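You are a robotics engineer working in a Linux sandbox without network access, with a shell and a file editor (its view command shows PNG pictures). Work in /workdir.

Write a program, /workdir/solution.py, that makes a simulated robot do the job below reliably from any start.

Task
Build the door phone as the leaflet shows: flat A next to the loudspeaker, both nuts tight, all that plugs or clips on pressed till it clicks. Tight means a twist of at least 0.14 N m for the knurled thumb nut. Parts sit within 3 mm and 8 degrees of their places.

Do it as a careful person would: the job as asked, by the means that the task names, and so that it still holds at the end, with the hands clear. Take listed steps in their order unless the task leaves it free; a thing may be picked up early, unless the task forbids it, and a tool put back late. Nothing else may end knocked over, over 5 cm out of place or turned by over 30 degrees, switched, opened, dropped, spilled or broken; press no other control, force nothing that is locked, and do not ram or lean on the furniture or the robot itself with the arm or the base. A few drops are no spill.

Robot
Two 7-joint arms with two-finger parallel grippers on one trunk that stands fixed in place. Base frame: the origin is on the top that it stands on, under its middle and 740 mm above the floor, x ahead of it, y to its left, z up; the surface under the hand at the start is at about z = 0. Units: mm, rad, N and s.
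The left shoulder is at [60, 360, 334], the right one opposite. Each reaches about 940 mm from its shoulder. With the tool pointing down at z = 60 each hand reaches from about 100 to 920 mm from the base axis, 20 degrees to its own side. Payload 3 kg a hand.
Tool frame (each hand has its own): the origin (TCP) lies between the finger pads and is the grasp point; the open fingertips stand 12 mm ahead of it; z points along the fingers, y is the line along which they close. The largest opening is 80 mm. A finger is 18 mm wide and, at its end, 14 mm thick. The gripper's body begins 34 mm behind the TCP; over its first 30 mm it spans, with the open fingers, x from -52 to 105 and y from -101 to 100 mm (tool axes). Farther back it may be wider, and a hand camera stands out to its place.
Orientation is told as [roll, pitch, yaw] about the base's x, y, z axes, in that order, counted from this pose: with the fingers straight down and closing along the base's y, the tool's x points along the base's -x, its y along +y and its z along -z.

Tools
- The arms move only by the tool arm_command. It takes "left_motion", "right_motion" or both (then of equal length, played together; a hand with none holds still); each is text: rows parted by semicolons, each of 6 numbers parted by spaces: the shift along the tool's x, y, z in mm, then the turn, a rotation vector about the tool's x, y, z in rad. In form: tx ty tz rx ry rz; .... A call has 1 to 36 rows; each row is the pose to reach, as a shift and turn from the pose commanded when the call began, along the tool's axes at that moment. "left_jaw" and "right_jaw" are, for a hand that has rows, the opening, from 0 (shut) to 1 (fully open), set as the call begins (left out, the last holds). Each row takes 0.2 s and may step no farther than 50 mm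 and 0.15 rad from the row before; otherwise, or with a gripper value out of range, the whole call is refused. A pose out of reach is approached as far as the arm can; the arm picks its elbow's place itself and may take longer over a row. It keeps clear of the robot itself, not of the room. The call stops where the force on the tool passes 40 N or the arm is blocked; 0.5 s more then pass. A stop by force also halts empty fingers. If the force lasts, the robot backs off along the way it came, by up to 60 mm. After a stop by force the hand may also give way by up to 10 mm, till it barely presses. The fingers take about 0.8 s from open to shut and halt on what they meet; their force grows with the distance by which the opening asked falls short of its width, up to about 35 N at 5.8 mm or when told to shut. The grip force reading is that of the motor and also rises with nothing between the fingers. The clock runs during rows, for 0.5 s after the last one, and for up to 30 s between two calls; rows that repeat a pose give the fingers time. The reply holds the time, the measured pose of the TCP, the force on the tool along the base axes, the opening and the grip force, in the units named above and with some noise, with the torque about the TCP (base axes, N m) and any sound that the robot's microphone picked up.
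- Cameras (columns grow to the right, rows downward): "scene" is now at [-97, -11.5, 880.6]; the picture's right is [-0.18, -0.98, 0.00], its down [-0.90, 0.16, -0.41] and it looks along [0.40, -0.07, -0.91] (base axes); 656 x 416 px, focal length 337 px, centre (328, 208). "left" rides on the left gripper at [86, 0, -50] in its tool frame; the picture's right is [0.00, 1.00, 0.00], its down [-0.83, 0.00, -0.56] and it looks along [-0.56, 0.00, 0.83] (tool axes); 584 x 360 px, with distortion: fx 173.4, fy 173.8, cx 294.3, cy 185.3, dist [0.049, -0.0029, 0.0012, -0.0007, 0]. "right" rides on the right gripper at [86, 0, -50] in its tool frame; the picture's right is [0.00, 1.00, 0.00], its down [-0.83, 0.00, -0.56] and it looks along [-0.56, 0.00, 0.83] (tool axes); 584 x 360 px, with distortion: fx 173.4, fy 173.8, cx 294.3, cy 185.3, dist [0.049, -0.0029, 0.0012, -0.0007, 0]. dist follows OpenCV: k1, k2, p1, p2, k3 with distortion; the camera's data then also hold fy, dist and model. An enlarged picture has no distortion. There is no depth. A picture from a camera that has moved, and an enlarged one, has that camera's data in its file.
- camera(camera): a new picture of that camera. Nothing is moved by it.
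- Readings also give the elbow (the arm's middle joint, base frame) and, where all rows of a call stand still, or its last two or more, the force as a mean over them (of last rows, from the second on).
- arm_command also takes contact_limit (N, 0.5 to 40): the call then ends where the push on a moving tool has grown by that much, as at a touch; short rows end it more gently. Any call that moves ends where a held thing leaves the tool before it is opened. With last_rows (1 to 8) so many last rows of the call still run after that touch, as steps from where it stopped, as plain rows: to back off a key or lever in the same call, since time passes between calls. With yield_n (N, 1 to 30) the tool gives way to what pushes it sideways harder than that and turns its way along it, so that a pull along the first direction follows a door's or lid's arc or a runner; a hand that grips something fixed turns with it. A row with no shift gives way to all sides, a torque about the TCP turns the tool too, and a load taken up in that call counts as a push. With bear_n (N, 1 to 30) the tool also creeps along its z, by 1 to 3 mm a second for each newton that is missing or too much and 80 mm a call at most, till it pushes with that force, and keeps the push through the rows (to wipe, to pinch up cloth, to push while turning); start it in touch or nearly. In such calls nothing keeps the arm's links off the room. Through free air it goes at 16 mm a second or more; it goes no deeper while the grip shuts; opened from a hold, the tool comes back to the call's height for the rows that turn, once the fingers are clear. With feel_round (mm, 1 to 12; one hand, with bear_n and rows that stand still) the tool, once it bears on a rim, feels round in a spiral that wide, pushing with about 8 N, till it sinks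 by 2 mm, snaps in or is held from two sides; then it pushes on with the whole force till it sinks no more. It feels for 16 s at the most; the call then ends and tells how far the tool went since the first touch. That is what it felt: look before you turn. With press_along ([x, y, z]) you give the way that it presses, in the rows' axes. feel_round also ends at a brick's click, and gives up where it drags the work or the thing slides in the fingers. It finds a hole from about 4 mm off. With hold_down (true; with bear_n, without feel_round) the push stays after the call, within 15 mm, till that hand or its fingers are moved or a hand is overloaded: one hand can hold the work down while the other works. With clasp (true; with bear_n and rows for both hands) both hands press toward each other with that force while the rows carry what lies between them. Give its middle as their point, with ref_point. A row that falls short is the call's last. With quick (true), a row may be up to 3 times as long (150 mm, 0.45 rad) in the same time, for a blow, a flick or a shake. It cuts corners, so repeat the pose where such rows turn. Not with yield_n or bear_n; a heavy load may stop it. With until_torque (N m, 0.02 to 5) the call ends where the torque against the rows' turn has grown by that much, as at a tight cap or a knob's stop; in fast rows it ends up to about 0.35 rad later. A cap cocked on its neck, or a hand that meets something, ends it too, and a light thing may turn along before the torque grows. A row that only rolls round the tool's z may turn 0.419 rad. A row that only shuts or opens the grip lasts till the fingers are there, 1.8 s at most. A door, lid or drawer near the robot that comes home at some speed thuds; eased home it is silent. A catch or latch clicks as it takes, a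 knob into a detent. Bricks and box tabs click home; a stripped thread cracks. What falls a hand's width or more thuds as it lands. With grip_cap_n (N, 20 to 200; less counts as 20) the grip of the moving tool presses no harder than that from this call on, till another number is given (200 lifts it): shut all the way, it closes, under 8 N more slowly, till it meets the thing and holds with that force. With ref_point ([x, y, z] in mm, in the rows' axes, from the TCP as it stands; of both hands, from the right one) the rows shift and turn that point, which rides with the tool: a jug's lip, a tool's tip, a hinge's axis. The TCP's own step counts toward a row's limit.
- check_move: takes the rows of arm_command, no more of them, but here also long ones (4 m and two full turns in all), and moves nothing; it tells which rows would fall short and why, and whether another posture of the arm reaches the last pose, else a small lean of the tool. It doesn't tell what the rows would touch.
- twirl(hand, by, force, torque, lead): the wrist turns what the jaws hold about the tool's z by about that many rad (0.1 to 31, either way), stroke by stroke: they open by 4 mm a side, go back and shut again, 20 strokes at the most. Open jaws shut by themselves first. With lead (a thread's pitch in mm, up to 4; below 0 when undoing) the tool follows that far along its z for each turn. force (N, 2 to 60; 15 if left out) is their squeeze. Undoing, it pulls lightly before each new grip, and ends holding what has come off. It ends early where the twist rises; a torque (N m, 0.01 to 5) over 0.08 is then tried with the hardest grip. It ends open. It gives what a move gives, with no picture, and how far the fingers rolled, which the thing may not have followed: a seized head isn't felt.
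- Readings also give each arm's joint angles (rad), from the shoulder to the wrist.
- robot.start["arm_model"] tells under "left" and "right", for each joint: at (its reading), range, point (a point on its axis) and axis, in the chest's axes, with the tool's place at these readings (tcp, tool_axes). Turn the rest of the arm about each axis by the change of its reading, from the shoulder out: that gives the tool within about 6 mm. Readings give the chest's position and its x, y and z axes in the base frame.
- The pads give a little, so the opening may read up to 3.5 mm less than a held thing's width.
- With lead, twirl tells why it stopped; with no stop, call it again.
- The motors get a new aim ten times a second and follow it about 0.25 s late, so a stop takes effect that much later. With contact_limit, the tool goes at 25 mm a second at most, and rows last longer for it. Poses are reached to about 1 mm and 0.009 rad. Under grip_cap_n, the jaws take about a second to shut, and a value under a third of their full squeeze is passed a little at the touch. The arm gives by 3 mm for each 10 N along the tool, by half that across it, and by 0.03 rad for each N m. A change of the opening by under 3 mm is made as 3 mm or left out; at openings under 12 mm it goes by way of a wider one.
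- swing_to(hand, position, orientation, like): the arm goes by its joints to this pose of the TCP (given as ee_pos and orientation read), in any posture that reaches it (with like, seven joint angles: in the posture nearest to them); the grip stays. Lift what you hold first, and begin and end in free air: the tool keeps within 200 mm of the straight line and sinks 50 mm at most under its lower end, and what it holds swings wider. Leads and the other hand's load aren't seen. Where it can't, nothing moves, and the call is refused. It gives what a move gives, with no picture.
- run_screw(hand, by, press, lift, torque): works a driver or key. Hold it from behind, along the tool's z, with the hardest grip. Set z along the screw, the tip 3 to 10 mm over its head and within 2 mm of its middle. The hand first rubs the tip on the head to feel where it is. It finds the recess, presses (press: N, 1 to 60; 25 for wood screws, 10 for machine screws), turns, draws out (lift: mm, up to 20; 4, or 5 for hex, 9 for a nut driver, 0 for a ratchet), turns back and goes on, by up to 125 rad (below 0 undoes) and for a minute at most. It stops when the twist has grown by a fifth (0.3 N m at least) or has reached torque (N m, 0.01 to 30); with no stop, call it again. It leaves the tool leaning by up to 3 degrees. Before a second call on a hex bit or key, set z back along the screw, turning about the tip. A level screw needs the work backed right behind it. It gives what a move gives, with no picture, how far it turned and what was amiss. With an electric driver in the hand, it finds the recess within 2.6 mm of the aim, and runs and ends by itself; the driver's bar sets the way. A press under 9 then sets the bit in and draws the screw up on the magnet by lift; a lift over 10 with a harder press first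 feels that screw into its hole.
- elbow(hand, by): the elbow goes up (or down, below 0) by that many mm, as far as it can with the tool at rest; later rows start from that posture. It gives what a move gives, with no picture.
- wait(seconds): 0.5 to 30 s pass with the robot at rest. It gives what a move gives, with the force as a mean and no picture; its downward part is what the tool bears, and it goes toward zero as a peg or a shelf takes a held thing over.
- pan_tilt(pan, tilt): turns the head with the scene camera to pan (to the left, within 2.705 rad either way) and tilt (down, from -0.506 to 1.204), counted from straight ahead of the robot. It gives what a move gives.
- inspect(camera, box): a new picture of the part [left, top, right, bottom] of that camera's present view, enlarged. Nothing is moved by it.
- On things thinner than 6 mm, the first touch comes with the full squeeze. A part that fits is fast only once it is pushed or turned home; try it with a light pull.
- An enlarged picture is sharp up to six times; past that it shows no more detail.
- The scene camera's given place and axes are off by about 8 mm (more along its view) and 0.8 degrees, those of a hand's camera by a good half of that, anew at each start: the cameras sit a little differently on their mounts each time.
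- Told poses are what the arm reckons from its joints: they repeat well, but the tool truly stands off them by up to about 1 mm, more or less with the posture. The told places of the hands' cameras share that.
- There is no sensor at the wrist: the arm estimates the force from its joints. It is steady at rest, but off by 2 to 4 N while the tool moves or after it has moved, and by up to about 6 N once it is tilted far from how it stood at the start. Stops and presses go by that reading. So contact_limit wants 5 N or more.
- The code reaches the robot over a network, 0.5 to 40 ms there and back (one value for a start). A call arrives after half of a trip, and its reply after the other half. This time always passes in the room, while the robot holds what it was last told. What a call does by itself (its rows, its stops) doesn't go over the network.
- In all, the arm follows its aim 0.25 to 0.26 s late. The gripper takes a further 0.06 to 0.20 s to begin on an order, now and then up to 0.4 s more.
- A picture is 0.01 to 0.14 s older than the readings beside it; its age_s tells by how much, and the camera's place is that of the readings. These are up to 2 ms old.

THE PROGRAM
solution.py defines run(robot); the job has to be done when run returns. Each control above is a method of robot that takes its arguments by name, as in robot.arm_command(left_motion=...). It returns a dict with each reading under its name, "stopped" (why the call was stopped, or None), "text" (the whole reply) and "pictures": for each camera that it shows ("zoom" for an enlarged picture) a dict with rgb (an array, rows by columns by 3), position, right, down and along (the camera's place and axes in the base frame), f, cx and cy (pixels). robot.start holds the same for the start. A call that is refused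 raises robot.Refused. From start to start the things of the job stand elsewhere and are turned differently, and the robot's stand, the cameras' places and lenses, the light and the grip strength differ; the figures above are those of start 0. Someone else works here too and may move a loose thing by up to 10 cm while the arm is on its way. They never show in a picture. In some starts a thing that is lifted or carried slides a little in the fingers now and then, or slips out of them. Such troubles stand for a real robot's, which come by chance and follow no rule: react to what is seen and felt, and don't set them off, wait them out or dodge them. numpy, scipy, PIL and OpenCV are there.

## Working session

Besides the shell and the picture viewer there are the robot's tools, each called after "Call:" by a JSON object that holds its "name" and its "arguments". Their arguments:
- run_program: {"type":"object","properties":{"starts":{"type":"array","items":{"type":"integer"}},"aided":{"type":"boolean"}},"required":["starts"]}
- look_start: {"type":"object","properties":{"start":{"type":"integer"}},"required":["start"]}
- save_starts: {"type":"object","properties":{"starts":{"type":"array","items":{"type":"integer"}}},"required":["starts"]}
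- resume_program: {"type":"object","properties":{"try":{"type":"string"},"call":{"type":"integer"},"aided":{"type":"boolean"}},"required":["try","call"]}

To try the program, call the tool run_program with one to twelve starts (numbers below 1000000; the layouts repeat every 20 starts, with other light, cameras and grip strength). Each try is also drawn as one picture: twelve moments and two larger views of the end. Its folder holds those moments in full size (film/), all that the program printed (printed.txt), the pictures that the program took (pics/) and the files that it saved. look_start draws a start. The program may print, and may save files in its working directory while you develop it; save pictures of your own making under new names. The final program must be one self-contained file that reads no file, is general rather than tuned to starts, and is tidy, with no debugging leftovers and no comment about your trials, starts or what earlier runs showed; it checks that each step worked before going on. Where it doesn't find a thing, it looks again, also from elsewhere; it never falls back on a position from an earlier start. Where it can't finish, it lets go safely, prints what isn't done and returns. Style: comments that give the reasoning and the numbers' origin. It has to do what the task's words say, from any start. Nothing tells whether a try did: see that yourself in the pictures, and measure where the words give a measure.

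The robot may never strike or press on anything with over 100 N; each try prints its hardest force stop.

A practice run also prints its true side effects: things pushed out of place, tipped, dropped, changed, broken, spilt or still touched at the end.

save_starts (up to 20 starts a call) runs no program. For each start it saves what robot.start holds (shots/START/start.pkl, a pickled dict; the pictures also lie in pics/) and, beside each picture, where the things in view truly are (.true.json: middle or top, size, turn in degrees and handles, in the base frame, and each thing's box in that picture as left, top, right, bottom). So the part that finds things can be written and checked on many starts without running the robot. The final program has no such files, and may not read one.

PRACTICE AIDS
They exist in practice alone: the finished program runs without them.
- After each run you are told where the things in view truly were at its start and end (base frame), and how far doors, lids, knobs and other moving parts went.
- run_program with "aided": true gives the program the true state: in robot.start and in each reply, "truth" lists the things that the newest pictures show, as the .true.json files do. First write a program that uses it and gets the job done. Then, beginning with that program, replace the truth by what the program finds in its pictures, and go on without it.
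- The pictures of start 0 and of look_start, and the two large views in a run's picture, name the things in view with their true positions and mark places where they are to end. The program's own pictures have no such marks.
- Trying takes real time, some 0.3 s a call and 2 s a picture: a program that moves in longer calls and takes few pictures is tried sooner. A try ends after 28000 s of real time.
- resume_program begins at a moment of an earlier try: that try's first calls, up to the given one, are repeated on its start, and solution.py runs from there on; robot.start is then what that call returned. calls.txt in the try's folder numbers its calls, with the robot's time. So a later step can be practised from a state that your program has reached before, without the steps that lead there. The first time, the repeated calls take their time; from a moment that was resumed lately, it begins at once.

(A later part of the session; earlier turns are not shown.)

```bash
cd /workdir && ls && wc -l src/*.py && ls snaps && ls runs | tail -20
```

```text
dev
pics
runs
shots
snaps
solution.py
src
start0
v
   208 src/a_geom.py
   370 src/b_fit.py
   132 src/c_shapes.py
   187 src/d_parts.py
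   308 src/e_arm.py
   232 src/f_rig.py
   140 src/g_setup.py
   193 src/h_find.py
   382 src/i_plan.py
   160 src/j_look.py
   325 src/k_handle.py
   141 src/l_job.py
  2778 total
01_2031_before_mosaic
01_2105_finder
01_2141_planner_ok
01_2209_pre_round
01_2304_first_full
02_0258_four_ok
02_0325_fallbacks
02_0516_03_finder
02_0532_04
02_0640_pre_tidy
02_0642_tidy1
02_2221_before_routes
03_0017_routes_shoves
solution_039_clean.py
038_start58
038_start59
039_start100
039_start101
039_start102
039_start103
039_start104
039_start105
039_start106
039_start107
040_start100
040_start102
040_start103
040_start106
040_start107
040_start108
040_start109
040_start110
041_start108
042_start108
```

```bash
cd /workdir && cat src/i_plan.py
```

```text
# ---------------------------------------------------------------------------
# Planning: how to take a part so that it can go where it belongs
# ---------------------------------------------------------------------------

SPINS = np.array([pose(axes=axes) for axes in about(2, np.arange(24) * np.pi / 12)])
STEEPEST = np.radians(50)  # lean of the hand; beyond it the gripper's body comes down on the table
LEAST_GAP = 1.2  # mm; the arm and the pictures are good to about 1 mm together
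LET_GO = 4.0  # mm by which the jaws open to let go; smaller changes aren't made exactly
NO_WAY = np.inf, None


@functools.lru_cache(maxsize=None)
def holds(kind):
    """The ways to hold a part, as arrays: the tool in the part's frame, the width, and how poor the hold is.

    A round part's holds may be spun about its axis; they are listed once.
    """
    tools, widths, costs = [], [], []
    sides, depths = np.array(list(itertools.product((0, -3, 3, -6, 6, -8, 8, -10, 10, -11.5, 11.5),
                                                    (6, 7, 8, 8.5, 9.5, 11, 12.5, 14.5, 17, 24)))).T
    for number, ((frame, size, is_round), axis) in enumerate(kind.grips):
        half, by_wall = np.divide(size, 2), is_round and axis == 1
        # A round wall needs 2.5 mm of pad on either side of the line that it touches.
        half[0] = 2.5 if by_wall else half[0]
        face = np.array(list(itertools.product(*([0] if k == axis else np.arange(0.25 - extent, extent, 0.5)
                                                 for k, extent in enumerate(half)))))
        if is_round and not by_wall:
            face = face[np.hypot(face[:, 0], face[:, 1]) < half[0]]
        for closing in np.eye(3)[axis] * ([[1]] if by_wall and not kind.symmetry else [[1], [-1]]):
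            for angle in np.arange(1 if is_round and not by_wall else 24) * np.pi / 12:
                axes = frame_along(turn(closing * angle) @ np.eye(3)[axis - 1], closing)
                x, _, z = (face @ axes).T
                tips = z.min() + depths
                touched = (np.abs(x - sides[:, None]) < 9) & (z < tips[:, None]) & (z > tips[:, None] - 18)
                area = touched.sum(1) / 4
                if by_wall:
                    lines = touched.reshape(len(tips), 10, -1).sum(2) / 2
                    area = np.where(lines.min(1) >= 3, 7 * lines.mean(1), 0)
                for k in np.flatnonzero(area >= 40):
                    tools.append(frame @ pose(axes @ [sides[k], 0, tips[k] - FINGERTIP], axes))
                    widths.append(size[axis])
                    costs.append(3 * shortfall(area[k], 100 if by_wall else 160) + 0.04 * abs(sides[k]) + 0.15 * number)
    tools, widths, costs = np.array(tools), np.array(widths, float), np.array(costs)
    # The fingers may touch nothing of the part but the faces that they take, nor on their way there.
    own, deeper = Blocks(kind.blocks), tools @ pose(EZ)
    free = ((own.gap(placed_balls(deeper, finger_balls(widths + 1)), 2) > 0.4)
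            & (own.gap(placed_balls(deeper, GRIPPER_BODY), 2) > 1))
    for back in (0, 15, 30):
        free &= own.gap(placed_balls(tools @ pose(-back * EZ), finger_balls(widths + 12)), 2) > 1
    return tools[free], widths[free], costs[free]


def outline(kind):
    return as_balls(kind.shape.points[::len(kind.shape.points) // 40])


def lean(tools):
    return np.arccos(np.clip(-tools[..., 2, 2], -1, 1))


def spins(kind):
    return SPINS if kind.symmetry == 0 else SPINS[:1]


def spun_toward(kind, frame, direction):
    """A round part's frame, spun so that its x comes nearest to that direction."""
    x, y, _ = direction @ frame[:3, :3]
    return frame @ pose(axes=about(2, np.arctan2(y, x))) if kind.symmetry == 0 else frame


def cheapest(costs, finish, patience=400, floor=0.1):
    """The best (total, result) of finish(k) -> (more cost, result), tried in the order of the costs.

    floor is about the least that finish adds.
    """
    best = NO_WAY
    for k in np.argsort(costs)[:patience]:
        if costs[k] >= best[0] - floor:
            break
        more, result = finish(k)
        best = min(best, (costs[k] + more, result), key=lambda option: option[0])
    return best


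def remembered(method):
    """Keeps a planner's answers, for poses that agree to a few millimetres and degrees."""
    @functools.wraps(method)
    def lookup(self, *arguments):
        key = (method, *(tuple(np.round(a[:3] * [9, 9, 9, 0.07] + 0.13).ravel()) if isinstance(a, np.ndarray) else a
                         for a in arguments))
        if key not in self.answers:
            self.answers[key] = method(self, *arguments)
        return self.answers[key]
    return lookup


@dataclass
class Pick:
    """A way to take a part. tool and hold are the hand's pose in the part's frame, before and after the jaws shut.

    spin is the turn of a round part's frame about its axis that they go with.
    """

    hand: str
    spin: np.ndarray
    tool: np.ndarray
    hold: np.ndarray
    width: float
    opening: float


class Planner:
    """Weighs the ways to get one part to one seat. A cost of 1 is a noticeable drawback."""

    def __init__(self, rig, part, seat):
        self.rig, self.scene, self.part, self.kind, self.seat = rig, rig.scene, part, part.kind, seat
        self.room = Blocks(self.scene.blocks(without=part))
        self.answers = {}

    @remembered
    def reach(self, hand, tool):
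        """The cost of swinging to above a pose and coming down to it."""
        way_down = np.linspace(raised(tool, SWING_HEIGHT), tool, 6)[:-1]
        if self.room.gap(placed_balls(way_down, GRIPPER_BODY), 5).min() < 3:
            return np.inf
        return line_cost(hand, way_down[0], tool, self.room, parked_balls(OTHER[hand]))[0]

    def crowding(self, tools, openings, least=LEAST_GAP):
        """The cost of how near the gripper comes to things, for many poses at once."""
        gaps = self.room.gap(placed_balls(tools, GRIPPER_BODY), 10) - 2
        for opening in openings:
            near = gaps >= least
            if near.any():
                fingers = finger_balls(np.broadcast_to(opening, len(tools))[near])
                gaps[near] = np.minimum(gaps[near], self.room.gap(placed_balls(tools[near], fingers), 5))
        return np.where(gaps >= least, 1.5 * shortfall(gaps, 4.5), np.inf)

    def placing(self, hand, hold, width, frames, costs=0.0):
        """(cost, the tool's pose) for the best of these frames to put the part in."""
        tools = frames @ hold
        costs = costs + self.setbacks(hand, tools) + np.where(lean(tools) < STEEPEST, 3 * lean(tools) ** 2, np.inf)
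        upright = np.isfinite(costs)
        if upright.any():
            # The margin is there for the error of a grip; a hold that has been measured needs less.
            least = LEAST_GAP / 3 if hold is self.part.hold else LEAST_GAP
            costs[upright] += self.crowding(tools[upright], (width, width + LET_GO), least)
        return cheapest(costs, lambda k: (self.reach(hand, tools[k]), tools[k]), 60)

    def seating(self, hand, hold, width, frame=None):
        # A nut is turned about the tool's own axis.
        if self.kind is NUT and (lean(hold) > 0.06 or np.hypot(*hold[:2, 3]) > 1.5):
            return NO_WAY
        frames = self.scene.seat_frame(self.seat) @ spins(self.kind) if frame is None else frame[None]
        return self.placing(hand, hold, width, frames)

    def clutter(self):
        """All that stands on the table and the board."""
        return Blocks([b for b in self.scene.blocks(without=self.part)[1:] if b[1][:2] != BOARD_SIZE])

    def places(self, up):
        """Frames in which the part is on the board with that direction up, and costs for little room and odd turns."""
        frames, costs = [], []
        for yaw in np.arange(8) * np.pi / 4:
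            flat = grounded(self.kind, turn(EZ * yaw) @ shortest_turn(up, EZ))
            # Best is the turn that it has in the phone; a part that lies is best taken with its top away from the robot.
            askew = angle_between(flat[:3, 1 if up[2] else 2], EY)
            for x, y in itertools.product(np.arange(-300, 301, 30), (-62, 30, 70, 100, 130)):
                frames.append(self.scene.chassis @ shifted(flat, [x, y, 0]))
                costs.append(0.6 * askew + abs(x) / 400)
        frames = np.array(frames)
        outlines = placed_balls(frames, outline(self.kind))
        gaps = self.clutter.gap(outlines)
        free = self.scene.level(outlines[..., :3]).all(1) & (gaps > 6)
        # Where it lies now it has just proved awkward.
        stays = np.linalg.norm(frames[:, :2, 3] - self.part.frame[:2, 3], axis=1) < 40
        return frames[free], (costs + 3 * shortfall(gaps, 45) + stays)[free]

    def free_places(self):
        """The places in which the part would lie still; its usual way of lying is preferred."""
        found = [(self.places(up), 3 * (number > 0)) for number, up in rests_of(self.kind)]
        return (np.concatenate([frames for (frames, _), _ in found]),
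                np.concatenate([costs + odd for (_, costs), odd in found]))

    def setting_down(self, hand, hold, width):
        frames, costs = self.free_places
        frames = frames @ inverse(spun_toward(self.kind, np.eye(4), -hold[:3, 2]))
        best = np.argsort(costs + 3 * lean(frames @ hold) ** 2 + 99 * (lean(frames @ hold) > STEEPEST))[:150]
        return self.placing(hand, hold, width, frames[best], costs[best])

    def standing_up(self, hand, hold, width):
        """The last resort: the part is put on the board as it hangs in an upright hand, though it may then fall over."""
        frames, costs = self.places(-hold[:3, 2])
        frames[:, 2, 3] += np.maximum(BOARD_TOP + FINGERTIP + 3 - (frames @ hold)[:, 2, 3], 0)
        return self.placing(hand, hold, width, frames, costs)

    @remembered
    def awkwardness(self, frame):
        """The cost of taking the part if it lay there; 10 if it can't be taken."""
        costs, options = self.picks(frame)
        tools = [frame @ spin @ tool for _, spin, tool, _ in options]
        return min(10, *(cheapest(costs, lambda k: (self.reach(hand, tools[k]), None), 300)[0] for hand in HANDS))

    def shoves(self, way):
        """Poses with the shut fingers just behind the part or just over it, to move it that way: costs and tools."""
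        part, costs, tools = self.part, [], []
        own = Blocks(placed_blocks(part.frame, self.kind.blocks))
        low, high = np.percentile(place(part.frame, self.kind.shape.corners)[:, 2], [0, 100])
        ray = part.middle - np.outer(np.arange(150), way)
        rim = ray[np.flatnonzero(own.gaps(as_balls(ray)) < 1).max(initial=0)]
        tilts = [0 * EZ] + [turn(EZ * k * np.pi / 2) @ way * angle for k in range(4) for angle in (0.25, 0.5, 0.8)]
        # The lower it is pushed, the less it tips.
        heights = [height for height in (3, 8, 13) if height < high - low - 8] + [high - low - 5]
        for tilt, k in itertools.product(tilts, range(4)):
            axes = turn(tilt) @ turn(EZ * k * np.pi / 2) @ frame_along(-EZ, way)
            for back, height in itertools.product(np.arange(10, 25, 2), heights):
                tools.append(pose(np.r_[(rim - back * way)[:2], low + height] - FINGERTIP * axes[:, 2], axes))
                costs.append(height / 12 + np.linalg.norm(tilt))
        # Dragged by its top, it needs no room behind it, but follows the fingers for only about half of the way.
        for k in range(4):
            tools.append(pose(np.r_[(rim + 6 * way)[:2], high + FINGERTIP + 3], about(2, k * np.pi / 2) @ frame_along(-EZ, way)))
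            costs.append(3)
        costs, tools = np.array(costs), np.array(tools)
        gaps = own.gap(placed_balls(tools, finger_balls(0)), 6)
        good = (gaps > 1.5) & (gaps < 4.5) & (own.gap(placed_balls(tools, GRIPPER_BODY), 6) > 5)
        return costs[good], tools[good]

    def shoving(self):
        """(cost, (hand, tool, shift)) for sliding the part to a roomier place with the shut fingers."""
        part, all_costs, moves = self.part, [], []
        points = placed_balls(part.frame, outline(self.kind))
        for way in about(2, np.arange(16) * np.pi / 8) @ EX:
            costs, tools = self.shoves(way)
            for shift in np.outer((25, 50, 80), way):
                # Lifted by 3 mm, the part is clear of what it lies on. Nearer a column, it would be out of all reach.
                path = points + as_balls(np.outer([0.3, 0.6, 1], shift) + 3 * EZ)[:, None]
                to_trunk = ball_gap(np.array([points, *path]), TRUNK)
                if not len(tools) or self.room.gap(path).min() < 0.5 or to_trunk.min() < min(to_trunk[0] - 2, 60):
                    break
                costs = costs + sum(self.crowding(tools + pose(share * shift) - np.eye(4), (0,)) for share in (0, 0.5, 1)) / 3
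                costs, tools = costs[np.isfinite(costs)], tools[np.isfinite(costs)]
                ending = (3 * shortfall(self.clutter.gap(path[-1]), 45) + 3 * shortfall(to_trunk[-1], 100)
                          + np.linalg.norm(part.middle + shift - self.scene.chassis[:3, 3]) / 100)
                for hand in HANDS:
                    all_costs += list(costs + ending + self.setbacks(hand, tools))
                    moves += [(hand, tool, shift) for tool in tools]

        def finish(k):
            hand, tool, shift = moves[k]
            cost = max(self.reach(hand, tool), self.reach(hand, shifted(tool, shift)))
            return cost + (self.awkwardness(shifted(part.frame, shift)) if cost < np.inf else 0), moves[k]

        return cheapest(np.array(all_costs), finish, len(moves), 1.0)

    @functools.lru_cache(maxsize=2)
    def seatable(self, hand):
        """Straight holds that this hand can seat the part with: tools, widths and costs."""
        tools, widths, costs = holds(self.kind)
        straight = np.flatnonzero((lean(tools) < 0.1) & (np.abs(tools[:, :2, 3]).max(1) < 7))
        costs = np.array([costs[k] + self.seating(hand, tools[k], widths[k])[0] for k in straight])
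        good, turns = straight[np.isfinite(costs)], spins(self.kind)[::3]
        return ((turns[:, None] @ tools[good]).reshape(-1, 4, 4), np.tile(widths[good], len(turns)),
                np.tile(costs[np.isfinite(costs)], len(turns)))

    @remembered
    def meeting(self, giver, offset):
        """(cost, the giver's pose) for a hand-over; offset is the taker's pose in the giver's frame."""
        # Both hands come from above and from their own sides, as far as the angle between them lets them.
        apart = unit(EZ - offset[:3, 2])
        below = unit(EZ + offset[:3, 2] + 0.01 * unit(np.cross(apart, EX + 0.3 * EY)))
        own, across = frame_along(below, apart), frame_along(-EZ, -HANDS[giver] * EY)
        options = [(0.8 * np.abs(turns).sum() + z / 200, pose(place(self.scene.chassis, [x, 30, z]),
                    turn(EZ * turns[0]) @ turn(EY * turns[1]) @ turn(EX * turns[2]) @ across @ own.T))
                   for turns in itertools.product((0, -0.5, 0.5), (0, -0.5, 0.5, -1.2, 1.2), (0, -0.3, 0.3))
                   for x in (-90, 0, 90) for z in (150, 240)]
        costs, tools = map(np.array, zip(*options))
        return cheapest(costs + self.setbacks(giver, tools),
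                        lambda k: (self.pair_cost(giver, tools[k], tools[k] @ offset), tools[k]), 90, 1.0)

    def pair_cost(self, giver, giving, taking):
        tools = np.array([giving, backed_off(giving, HOVER), taking, backed_off(taking, HOVER)])
        if self.room.gap(placed_balls(tools, GRIPPER_BODY)).min() < 30:
            return np.inf
        first, joints = line_cost(giver, *tools[:2], self.room, parked_balls(OTHER[giver]))
        if first == np.inf:
            return first
        # The grippers are checked against each other more finely; here only the arm behind the giver counts.
        arm = obstacle(giver, joints)[:-len(GRIPPER_BODY) - 2]
        return first + line_cost(OTHER[giver], tools[3], tools[2], self.room, arm)[0]

    def takers(self, giver, hold, width):
        """The other hand's holds that leave the giver room: costs, picks, and the taker's poses in the giver's frame."""
        taker, least = OTHER[giver], 1.0 if hold is self.part.hold else 2.0
        tools, widths, costs = self.seatable(taker)
        offsets, gaps = inverse(hold) @ tools, np.full(len(tools), np.inf)
        fingers = Blocks(finger_blocks(width) + finger_blocks(width + 2 * LET_GO))
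        # Fingers against fingers, the taker's body against the giver's fingers, and all of it against the giver's body.
        for gap in (lambda k: fingers.gap(placed_balls(offsets[k], finger_balls(widths[k])), 6),
                    lambda k: fingers.gap(placed_balls(offsets[k], finger_balls(widths[k] + 10)), 6),
                    lambda k: fingers.gap(placed_balls(offsets[k], GRIPPER_BODY)) - 8,
                    lambda k: ball_gap(placed_balls(offsets[k], finger_balls(widths[k] + 10)[:, ::8]), GRIPPER_BODY) - 8,
                    lambda k: ball_gap(placed_balls(offsets[k], GRIPPER_BODY), GRIPPER_BODY) - 8):
            left = np.flatnonzero(gaps >= least)
            if len(left):
                gaps[left] = np.minimum(gaps[left], gap(left))
        picks = [Pick(taker, np.eye(4), tool, tool, width, width + 10) for tool, width in zip(tools, widths)]
        return costs + np.where(gaps >= least, 2 * shortfall(gaps, 5), np.inf), picks, offsets

    def handing(self, giver, hold, width):
        """(cost, the giver's pose) for passing the part to the other hand."""
        costs, _, offsets = self.takers(giver, hold, width)
        return cheapest(costs, lambda k: self.meeting(giver, offsets[k]), 10, 2.2)

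    def taking(self, giver, hold, width, giving):
        """(cost, the other hand's pick) with the giver at that pose."""
        costs, picks, offsets = self.takers(giver, hold, width)
        return cheapest(costs, lambda k: (self.pair_cost(giver, giving, giving @ offsets[k]), picks[k]), 40)

    def picks(self, frame):
        """Every way to take the part if it lies so, the arms aside: costs and (hold's number, spin, tool, opening)."""
        kind = self.kind
        tools, widths, costs = holds(kind)
        # Spun so that a round part that lies has holds that close level.
        up = EZ if abs(frame[2, 2]) < 0.99 else self.scene.chassis[:3, 0]
        turns = inverse(frame) @ spun_toward(kind, frame, up) @ spins(kind)
        spin, index = np.nonzero(lean(frame @ turns[:, None] @ tools) < STEEPEST)
        frames, widths = frame @ turns[spin], widths[index]
        costs = costs[index] + 2 * lean(frames @ tools[index]) ** 2
        all_costs, options = [], []
        # The jaws square a part that they meet up to 10 degrees askew, which may gain room beside the leaflet.
        askew = [(side * roll, 9, drawback) for roll, drawback in ((0.09, 1), (0.17, 4)) for side in (-1, 1)]
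        for roll, spare, drawback in [(0, 12, 0), (0, 7, 0.3), (0, 4.5, 0.9)] + askew:
            rolled, openings = tools[index] @ pose(axes=turn(EX * roll)), np.minimum(widths + spare, FULL_OPENING)
            for batch in np.array_split(np.arange(len(index)), len(index) // 400 + 1):
                if len(batch):
                    crowding = self.crowding(frames[batch] @ rolled[batch], (openings[batch], widths[batch]))
                    for k, cost in zip(batch[np.isfinite(crowding)], crowding[np.isfinite(crowding)]):
                        all_costs.append(costs[k] + cost + drawback)
                        options.append((index[k], turns[spin[k]], rolled[k], openings[k]))
        return np.array(all_costs), options

    def setbacks(self, hand, tools):
        """The cost of being like poses that failed: within about 25 mm and 25 degrees, the more so with the same hand."""
        return sum((1 + (hand == other)) * np.exp(-(((tools - failed)[:, :3] / [0.6, 0.6, 0.6, 25]) ** 2).sum((1, 2)))
                   for other, failed in self.scene.failed)

    @remembered
    def onward(self, way, hand, index):
        """The cost of going on in that way with one of the listed holds."""
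        tools, widths, _ = holds(self.kind)
        return way(hand, tools[index], widths[index])[0]

    def pick(self, only_to_move=False):
        """The best pick: one that can be seated at once, else one to hand over, else one to put it elsewhere."""
        self.room = Blocks(self.scene.blocks(without=self.part))
        costs, options = self.picks(self.part.frame)
        if not options:
            return None
        listed, widths, _ = holds(self.kind)
        tools = self.part.frame @ np.array([spin @ tool for _, spin, tool, _ in options])
        # A hand that is there already saves a swing, the more so if it needn't turn.
        near = {hand: np.linalg.norm(self.rig.tool(hand)[:3, 3] - self.part.middle) < 220 for hand in HANDS}
        turns = {hand: np.linalg.norm(tools[:, :3, :3] - self.rig.tool(hand)[:3, :3], axis=(1, 2)) for hand in HANDS}
        costs = np.concatenate([costs + (0.15 * turns[hand] if near[hand] else 0.6) + self.setbacks(hand, tools)
                                for hand in HANDS])
        best = NO_WAY
        ways = (self.seating, 0, 0.2), (self.handing, 1, 3.5), (self.setting_down, 8, 0.6), (self.standing_up, 30, 0.6)
        for way, extra, floor in ways[2 * only_to_move:]:
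            def finish(k):
                hand, (index, spin, tool, opening) = list(HANDS)[k // len(options)], options[k % len(options)]
                # Holds from above are seated, holds from the side or from below handed over.
                if way == (self.seating if lean(listed[index]) > STEEPEST else self.handing):
                    return NO_WAY
                cost = self.reach(hand, tools[k % len(options)])
                cost += self.onward(way, hand, index) if cost < np.inf else 0
                return cost, Pick(hand, spin, tool, listed[index], widths[index], opening)
            if best[0] > extra + floor:
                best = min(best, cheapest(costs + extra, finish, len(costs), floor), key=lambda option: option[0])
        return best[1]
```

```bash
cd /workdir && bash dev/snap.sh line_cost && cat src/k_handle.py src/l_job.py
```

```text
/workdir/snaps/03_0027_line_cost


# ---------------------------------------------------------------------------
# Handling: taking, handing over, setting down and seating a part
# ---------------------------------------------------------------------------

LIGHT_PUSH, FIRM_PUSH = 12.0, 33.0  # N; push fits take up to 25 N, and the arm stops by itself at 40 N
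NUT_SIZE, NUT_PITCH, NUT_RUN = 20.0, 1.0, 4.5  # mm; the thread takes this far above the cover
NUT_TWIST = 0.2  # N m; the 0.14 asked for, and what the wrist's estimate may be off by


@contextlib.contextmanager
def noting_failure(scene, hand, target):
    """Keeps in mind a pose at which something went wrong, so that the next plan differs."""
    try:
        yield
    except Trouble as trouble:
        if not isinstance(trouble, Slipped):
            scene.failed.append((hand, target))
        raise


def close_on(rig, part, pick):
    """From the standoff, feel the way to the part and grip it."""
    hand, target = pick.hand, part.frame @ pick.spin @ pick.tool
    rig.move(hand, backed_off(target, STANDOFF - 5))
    free = rig.force(hand)
    if rig.feel(hand, target):
        rig.ease_off(hand, free, target[:3, 2], 0.6)
    if not differs(rig.tool(hand), target, 3, 0.05):
        rig.grip(hand, 0)
        # The pads give by a good millimetre.
        if abs(rig.opening(hand) + 1.2 - pick.width) < 2.5:
            found = inverse(part.frame @ pick.spin) @ rig.tool(hand)
            part.hand, part.width, part.hold = hand, pick.width, pose(found[:3, 3], pick.hold[:3, :3])
            rig.held = part
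            return
        rig.grip(hand, pick.opening)
    rig.slide(hand, backed_off(rig.tool(hand), STANDOFF))
    raise Trouble(f"the {hand} hand didn't get hold of the {part.kind.name}")


def take(rig, planner, only_to_move=False):
    """Pick a part up. It is looked at from above and again just before the grip, as it may be moved at any time."""
    scene, part, looked = rig.scene, planner.part, False
    for _ in range(5):
        pick, planned, close = planner.pick(only_to_move), part.frame, False
        if pick:
            hand, target = pick.hand, planned @ pick.spin @ pick.tool
            close = looked and not differs(rig.tool(hand), backed_off(target, HOVER), 80, 0.4)
            with noting_failure(scene, hand, target):
                if close:
                    rig.move(hand, backed_off(target, STANDOFF), opening=pick.opening)
                else:
                    rig.travel(hand, backed_off(target, HOVER))
        elif looked:
            raise Cramped(f"there is no way to take the {part.kind.name} where it lies")
        else:
            hand = watch(rig, part.middle, 190)
            target = rig.tool(hand)
        with noting_failure(scene, hand, target):
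            # What is seen again and again but never felt is taken for a trick of the light.
            if part.misses == 3 or not look_at(rig, hand, part, afresh=not close):
                scene.mistaken.append(part)
                scene.lose(part)
                raise Trouble(f"the {part.kind.name} isn't where it seemed to be")
            if close and not differs(planned, part.frame, 2.5, 0.12):
                part.misses += 1
                close_on(rig, part, pick)
                break
        looked = True
    else:
        raise Trouble(f"the {part.kind.name} looks different each time")
    scene.loose.remove(part)
    part.misses = 0
    # Straight up out of a nest first.
    rig.slide(hand, shifted(rig.tool(hand), (NEST_HEIGHT + 4) * EZ), 6)
    rig.slide(hand, backed_off(rig.tool(hand), STANDOFF))
    look_in_hand(rig)


def make_room(rig, planner):
    """For a part that the fingers can't get at: take a neighbour away, else shove the part itself."""
    scene, part = rig.scene, planner.part
    own = Blocks(placed_blocks(part.frame, part.kind.blocks))
    for other in sorted(scene.loose, key=lambda other: np.linalg.norm(other.middle - part.middle)):
        # An opened finger takes up about 25 mm.
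        if other is not part and not other.made_way and own.gap(placed_balls(other.frame, outline(other.kind))) < 25:
            other.made_way = True
            with contextlib.suppress(Cramped):
                return take(rig, Planner(rig, other, other.kind.seats[0]), only_to_move=True)
    cost, move = planner.shoving()
    if cost == np.inf:
        scene.mistaken.append(part)
        scene.lose(part)
        raise Trouble(f"the {part.kind.name} can't be shoved either")
    hand, tool, shift = move
    # Whatever comes of it, the same shove shouldn't be needed twice.
    scene.failed.append((hand, tool))
    rig.travel(hand, backed_off(tool, STANDOFF))
    rig.grip(hand, 0)
    free = rig.force(hand)
    if not rig.feel(hand, tool):
        if tool[2, 3] - FINGERTIP > place(part.frame, part.kind.shape.corners)[:, 2].max():
            rig.slide(hand, shifted(tool, shift - 3 * EZ), SLOW, bear_n=LIGHT_PUSH)
            rig.ease_off(hand, free, -EZ)
        else:
            rig.feel(hand, shifted(tool, shift), LIGHT_PUSH)
    part.frame = shifted(part.frame, (rig.tool(hand) - tool)[:3, 3] * [1, 1, 0])
    scene.lose(part)
    rig.slide(hand, backed_off(shifted(rig.tool(hand), -2 * unit(shift)), STANDOFF), 12)


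def let_go(rig):
    part, rig.held = rig.held, None
    part.frame = rig.tool(part.hand) @ inverse(part.hold)
    rig.scene.loose.append(part)
    rig.grip(part.hand, part.width + LET_GO)
    rig.slide(part.hand, backed_off(rig.tool(part.hand), STANDOFF), 12)


def set_down(rig, planner, target):
    hand = planner.part.hand
    rig.travel(hand, shifted(target, 35 * EZ))
    free = rig.force(hand)
    if rig.feel(hand, shifted(target, -1.5 * EZ)):
        rig.ease_off(hand, free, -EZ)
    let_go(rig)


def hand_over(rig, planner, giving):
    part, giver = rig.held, rig.held.hand
    rig.travel(giver, giving)
    look_in_hand(rig)
    cost, pick = planner.taking(giver, part.hold, part.width, rig.tool(giver))
    if cost == np.inf:
        raise Trouble(f"the other hand can't get at the {part.kind.name} as it is held")
    taker, shape = pick.hand, part.kind.shape
    rig.travel(taker, backed_off(part.frame @ pick.tool, HOVER), other=rig.joints(giver))
    look_in_hand(rig)
    rig.move(taker, backed_off(part.frame @ pick.tool, STANDOFF), opening=pick.opening)
    # The two arms disagree by up to 2 mm, so the taker goes by its own camera.
    view = rig.view(taker, part.middle, shape.radius + 14)
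    view.explain(view.screens)
    starts = [part.frame, best_placings(shape, view, [part.frame], grid_shifts(4, 0.5, view.frame[:3, :3]), 1, 0.4)[0][1]]
    fit = max((fit_edges(shape, start, view, leeway(start, np.eye(3), [1.0] * 3, [0.03] * 3)) for start in starts),
              key=lambda fit: fit.found)
    part.frame = fit.frame if fit.found > 0.4 else part.frame
    opening = part.width + 2 * LET_GO
    try:
        close_on(rig, part, pick)
    except Trouble:
        rig.slide(taker, backed_off(rig.tool(taker), STANDOFF))
        raise
    rig.grip(giver, opening)
    rig.move(giver, backed_off(rig.tool(giver), HOVER), 15)
    look_in_hand(rig)


def line_up(rig, planner, seated):
    """Bring the held part over its seat. Returns the tool's pose with the part at home, or None if its hold is no good."""
    scene, part = rig.scene, rig.held
    hand, kind = part.hand, part.kind
    spin = inverse(scene.seat_frame(planner.seat)) @ seated

    def over(height):
        return shifted(scene.seat_frame(planner.seat) @ spin @ part.hold, height * EZ)

    # The cover would hide the whole chassis from the camera, so it waits beside it.
    aside = 100 * scene.chassis[:3, 1] * (kind is COVER)
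    high = shifted(over(kind.entry + 30), aside)
    if differs(rig.tool(hand), high, 60, 0.3):
        rig.travel(hand, high)
    else:
        rig.move(hand, high)
    look_in_hand(rig)
    if planner.seating(hand, part.hold, part.width, seated)[0] == np.inf:
        return None
    view = rig.view(hand, place(scene.chassis, [*planner.seat[:2], planner.seat[2] + 10]), 40 + kind.shape.radius / 2)
    view.screens.append((kind.shape, part.frame))
    measure_chassis(rig, view)
    rig.move(hand, over(kind.entry + 30))
    if rig.feel(hand, over(kind.entry + 8)):
        raise Trouble(f"something is in the way of the {kind.name}")
    # Part and socket in one picture: what the camera and the arm are off by cancels out.
    view = rig.view(hand, place(rig.tool(hand) @ inverse(part.hold), [0, 0, 3]), kind.shape.radius + 22)
    measure_hold(rig, view)
    if kind is not COVER:
        measure_chassis(rig, view)
    return over(0)


def insert(rig, home):
    """Lower the held part into its seat with a light push; tells whether it went in."""
    hand, kind = rig.held.hand, rig.held.kind
    free = rig.force(hand)

    def is_in():
        # Heights in the hand are good to about 1 mm.
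        return rig.tool(hand)[2, 3] - home[2, 3] < kind.catch + 1.4

    # The joints stick by up to 0.7 mm; each stage makes up for what the last one missed.
    for height in (kind.entry + 4, kind.entry + 1, -1.5):
        if rig.feel(hand, shifted(home, height * EZ)):
            break
    if not is_in():
        rig.press(hand, free, LIGHT_PUSH, home)
    if not is_in():
        rig.ease_off(hand, free, -EZ)
        rig.rows(hand, np.zeros((4, 6)), bear_n=LIGHT_PUSH, feel_round=2.5, press_along=(-rig.tool(hand)[2, :3]).tolist())
    went_in = is_in()
    if went_in and kind is not NUT:
        rig.press(hand, free, FIRM_PUSH if kind.clicks else LIGHT_PUSH, home)
    rig.ease_off(hand, free, -EZ)
    return went_in


def press_home(rig, kind, seat):
    """Press on a part with the fingertips, if it slid in the grip before it clicked."""
    scene = rig.scene
    # The hood has no lid, so the fingers stand on its side walls. Else they line up with the phone, clear of the plates.
    x, opening, yaw = (-7, 48, 0) if kind is HOOD else (0, 0, np.pi / 2)
    top = scene.seat_frame(seat) @ pose([x, 0, kind.shape.corners[:, 2].max() + FINGERTIP], DOWN)
    room = Blocks(scene.blocks())
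    hand, home = min(itertools.product(HANDS, (yawed(top, yaw), yawed(top, yaw - np.pi))),
                     key=lambda option: rig.posture(*option, room)[0])
    rig.travel(hand, shifted(home, 30 * EZ))
    rig.grip(hand, opening)
    free = rig.force(hand)
    rig.feel(hand, shifted(home, -EZ))
    rig.press(hand, free, FIRM_PUSH, home)
    rig.ease_off(hand, free, -EZ)
    rig.slide(hand, shifted(home, STANDOFF * EZ))
    return hand


def tighten(rig, hand, seat):
    """Run down a nut that stands on its stud, and tighten it; tells whether it came up firm after its full run."""
    # The fingertips stay 2 mm above the lens, which stands 6 mm above the cover: they hold the nut's top 7 mm.
    lowest = place(rig.scene.seat_frame(seat), [0, 0, 8 + FINGERTIP])
    rig.grip(hand, NUT_SIZE + 2 * LET_GO)
    height, rolled, firm = NUT_RUN, 0, 0
    # The twist is only an estimate, so it has to rise twice running.
    for _ in range(7):
        rig.move(hand, pose(lowest + height * EZ, rig.tool(hand)[:3, :3]), 6)
        angle = 3 if firm else 20
        # The hand follows the nut down as far as it may; a stroke's worth beyond that the arm gives.
        lead = float(np.clip(height / (angle / (2 * np.pi)), 0.1, NUT_PITCH))
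        reply = rig.call("twirl", hand=hand, by=angle, force=30, torque=NUT_TWIST, lead=lead)
        rolled, firm = rolled + reply["fingers rolled"], (firm + 1) * ("the twist" in reply["text"])
        height = max(height - lead * reply["fingers rolled"] / (2 * np.pi), 0)
        if firm == 2 or rig.opening(hand) < NUT_SIZE - 4:
            break
    # Last, a turn with the hardest grip: the pads slip on the knurl at about 0.22 N m, which spares the thread.
    rig.move(hand, pose(lowest, rig.tool(hand)[:3, :3]), 6, opening=NUT_SIZE + 2 * LET_GO)
    rig.grip(hand, 0)
    rig.rows(hand, [[0, 0, 0, 0, 0, angle] for angle in (0.1, 0.2, 0.3, 0.4, 0.5, 0.5)])
    rig.grip(hand, NUT_SIZE + 2 * LET_GO)
    rig.slide(hand, backed_off(rig.tool(hand), STANDOFF), 12)
    return firm == 2 and rolled > 2 * np.pi * NUT_RUN / NUT_PITCH


def unscrew(rig, hand, part, seat):
    """Take a nut off its stud again. It is never just pulled, as that would lift the whole phone."""
    rig.feel(hand, pose(place(rig.scene.seat_frame(seat), [0, 0, 10 + FINGERTIP]), rig.tool(hand)[:3, :3]))
    for _ in range(4):
        rig.call("twirl", hand=hand, by=-20, force=35, lead=-NUT_PITCH)
        # It ends open, unless it holds what has come off.
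        if rig.opening(hand) < NUT_SIZE + 2:
            break
    if abs(rig.opening(hand) - NUT_SIZE) < 3:
        rig.scene.loose.remove(part)
        rig.held, part.hand, part.hold = part, hand, pose([0, 0, 7 + FINGERTIP], DOWN)
    else:
        rig.scene.lose(part)
    rig.slide(hand, backed_off(rig.tool(hand), STANDOFF), 6)
    if rig.held:
        look_in_hand(rig)


def sits_right(rig, hand, part, seat):
    """Look whether the part that the hand has just left is in its seat; its frame is brought up to date."""
    scene, kind, before = rig.scene, part.kind, rig.scene.seated
    view = rig.view(hand, place(scene.seat_frame(seat), kind.shape.middle), min(kind.shape.radius + 28, 110))
    scene.seated += ((kind, seat),)
    with contextlib.suppress(Trouble):
        measure_chassis(rig, view)
    scene.seated = before
    home = spun_toward(kind, scene.seat_frame(seat), view.eye - part.middle)
    seen = fitted_in_phone(scene, kind, home, view)
    part.frame, part.score = seen.frame, seen.score
    return seen.score > 0.3 and not differs(home, seen.frame, 2.2, 0.09)


def seat_part(rig, planner, target):
    """Put the held part in its seat, make it fast and check it. It stays in the hand if it has to be taken otherwise."""
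    scene, part, seat = rig.scene, rig.held, planner.seat
    hand, kind = part.hand, part.kind
    home = line_up(rig, planner, target @ inverse(part.hold))
    if home is None:
        return
    clicks = rig.clicks
    if not insert(rig, home):
        rig.slide(hand, shifted(home, (kind.entry + 20) * EZ), 12)
        look_in_hand(rig)
        raise Trouble(f"the {kind.name} didn't go in")
    if kind is NUT:
        rig.held, part.frame = None, scene.seat_frame(seat)
        scene.loose.append(part)
        fast = tighten(rig, hand, seat)
    else:
        let_go(rig)
        for _ in range(2):
            if kind.clicks and rig.clicks <= clicks:
                hand = press_home(rig, kind, seat)
        fast = rig.clicks > clicks
    # What has clicked or come up firm can only be in its place, whatever a picture seems to show.
    if not sits_right(rig, hand, part, seat) and not fast:
        if kind is NUT:
            unscrew(rig, hand, part, seat)
        raise Trouble(f"the {kind.name} doesn't sit right")
    if kind.clicks and not fast:
        raise Trouble(f"the {kind.name} didn't click")
    scene.loose.remove(part)
    scene.seated += ((kind, seat),)


# ---------------------------------------------------------------------------
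# The job
# ---------------------------------------------------------------------------

ATTEMPTS = 20  # for each step
MISHAPS = Trouble, ValueError, IndexError, cv2.error  # a picture with nothing to fit may end in one of the last three


def missing_kinds(rig):
    """One entry for each part whose whereabouts aren't known."""
    kinds = [kind for kind, _ in STEPS[len(rig.scene.seated):]]
    for part in rig.scene.loose + [rig.held] * bool(rig.held):
        kinds.remove(part.kind)
    return kinds


def survey(scene, views, wanted, least=FAINT, anywhere=False):
    centre = place(scene.chassis, [0, 23, 0])
    scene.loose += search(scene, views, wanted, centre, (200, 540), scene.loose, scene.mistaken, least, anywhere)


def get_ready(rig):
    """Find the bench, calibrate both hands' cameras and find the parts."""
    for more_tries in (True, True, False):
        try:
            clear_hands(rig)
            find_bench(rig)
            sightings, views, offset = [], [], next(rig.scene.standpoints)
            for hand in HANDS:
                calibrate(rig, hand, sightings)
                views.append(survey_view(rig, hand, offset))
                measure_leaflet(rig, hand)
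            return survey(rig.scene, views, missing_kinds(rig))
        except MISHAPS as trouble:
            if not more_tries:
                raise
            print(f"Looking again: {trouble}.")


def look_round(rig, spot):
    """Search 130 mm round a place, if a camera can get over it."""
    scene = rig.scene
    with contextlib.suppress(Trouble):
        view = rig.view(watch(rig, spot, 300), spot, 140)
        scene.loose += search(scene, [view], missing_kinds(rig), spot, (130, 130), scene.loose, scene.mistaken)


def hunt(rig, kind):
    """Look for a part: where it was lost, then all over the bench, then on the rest of the table."""
    scene = rig.scene
    last, scene.lost_at = scene.lost_at, None
    if last is not None:
        look_round(rig, scene.ground(last))
    if scene.lying(kind):
        return
    offset = next(scene.standpoints)
    views = [survey_view(rig, hand, offset) for hand in HANDS]
    # A doubtful match may be sitting on the part that is missing.
    scene.loose = [part for part in scene.loose if part.score > 0.5]
    survey(scene, views, missing_kinds(rig))
    # What falls may bounce 200 mm and more: to between or beside the arms' columns, or past the leaflet.
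    outskirts = [np.array([50, y, 0]) for y in (120, -120, 200, -200, 570, -570)]
    outskirts += [place(scene.leaflet, [x, 130, 0]) for x in (-350, 350)]
    for spot in sorted(outskirts, key=lambda spot: 0 if last is None else np.linalg.norm(spot - last)):
        if not scene.lying(kind):
            look_round(rig, spot)
    if not scene.lying(kind):
        # It may have fallen on the phone. The best match anywhere will do, as a close look comes next.
        survey(scene, views, [kind], POSSIBLE, anywhere=True)
    if not scene.lying(kind):
        raise Trouble(f"the {kind.name} can't be found")


def carry_on(rig, planner, only_to_move=False):
    """Do the next thing with the held part: seat it, else hand it over, else put it where it is easier to take."""
    part = rig.held
    ways = ((planner.seating, seat_part), (planner.handing, hand_over),
            (planner.setting_down, set_down), (planner.standing_up, set_down))
    for plan, act in ways[2 * only_to_move:]:
        cost, target = plan(part.hand, part.hold, part.width)
        if cost < np.inf:
            with noting_failure(rig.scene, part.hand, target):
                return act(rig, planner, target)
    raise Trouble(f"there is no place to put the {part.kind.name}")


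def build_in(rig, kind, seat):
    """One step of the leaflet, tried again from whatever state a mishap has left."""
    scene, troubles, moves, stale = rig.scene, 0, 0, 0
    for _ in range(4 * ATTEMPTS):
        stale += 1
        try:
            if rig.held:
                # A hold that leads nowhere is given up, and the part is taken anew.
                moves += 1
                carry_on(rig, Planner(rig, rig.held, seat), only_to_move=moves > 4 or rig.held.kind is not kind)
            elif stale > 12:
                # A step takes five turns at most if all goes well: things aren't as they are believed to be.
                scene.loose, scene.lost_at, stale = [], None, 0
            elif scene.lying(kind):
                # The part that was handled last is the last in the list.
                moves, planner = 0, Planner(rig, scene.lying(kind)[-1], seat)
                try:
                    take(rig, planner)
                except Cramped:
                    make_room(rig, planner)
            else:
                hunt(rig, kind)
        except MISHAPS as trouble:
            print(f"{kind.name}: {trouble}")
            troubles += 1
        if (kind, seat) in scene.seated:
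            return
        if troubles == ATTEMPTS:
            break
    raise Trouble(f"gave up on the {kind.name}")


def clear_hands(rig):
    if rig.held:
        carry_on(rig, Planner(rig, rig.held, rig.held.kind.seats[0]), only_to_move=True)
    for hand in sorted(HANDS, key=lambda hand: rig.tool(hand)[2, 3]):
        rig.park(hand)


def run(robot):
    rig = Rig(robot, Scene())
    try:
        get_ready(rig)
        for kind, seat in STEPS:
            build_in(rig, kind, seat)
    except MISHAPS as trouble:
        print(f"Stopped: {trouble}.")
    try:
        clear_hands(rig)
    except MISHAPS as trouble:
        print(f"The hands aren't clear: {trouble}.")
    left = [kind.name for kind, _ in STEPS[len(rig.scene.seated):]]
    print("Not built in: " + ", ".join(left) + "." if left else "The door phone is built.")
```

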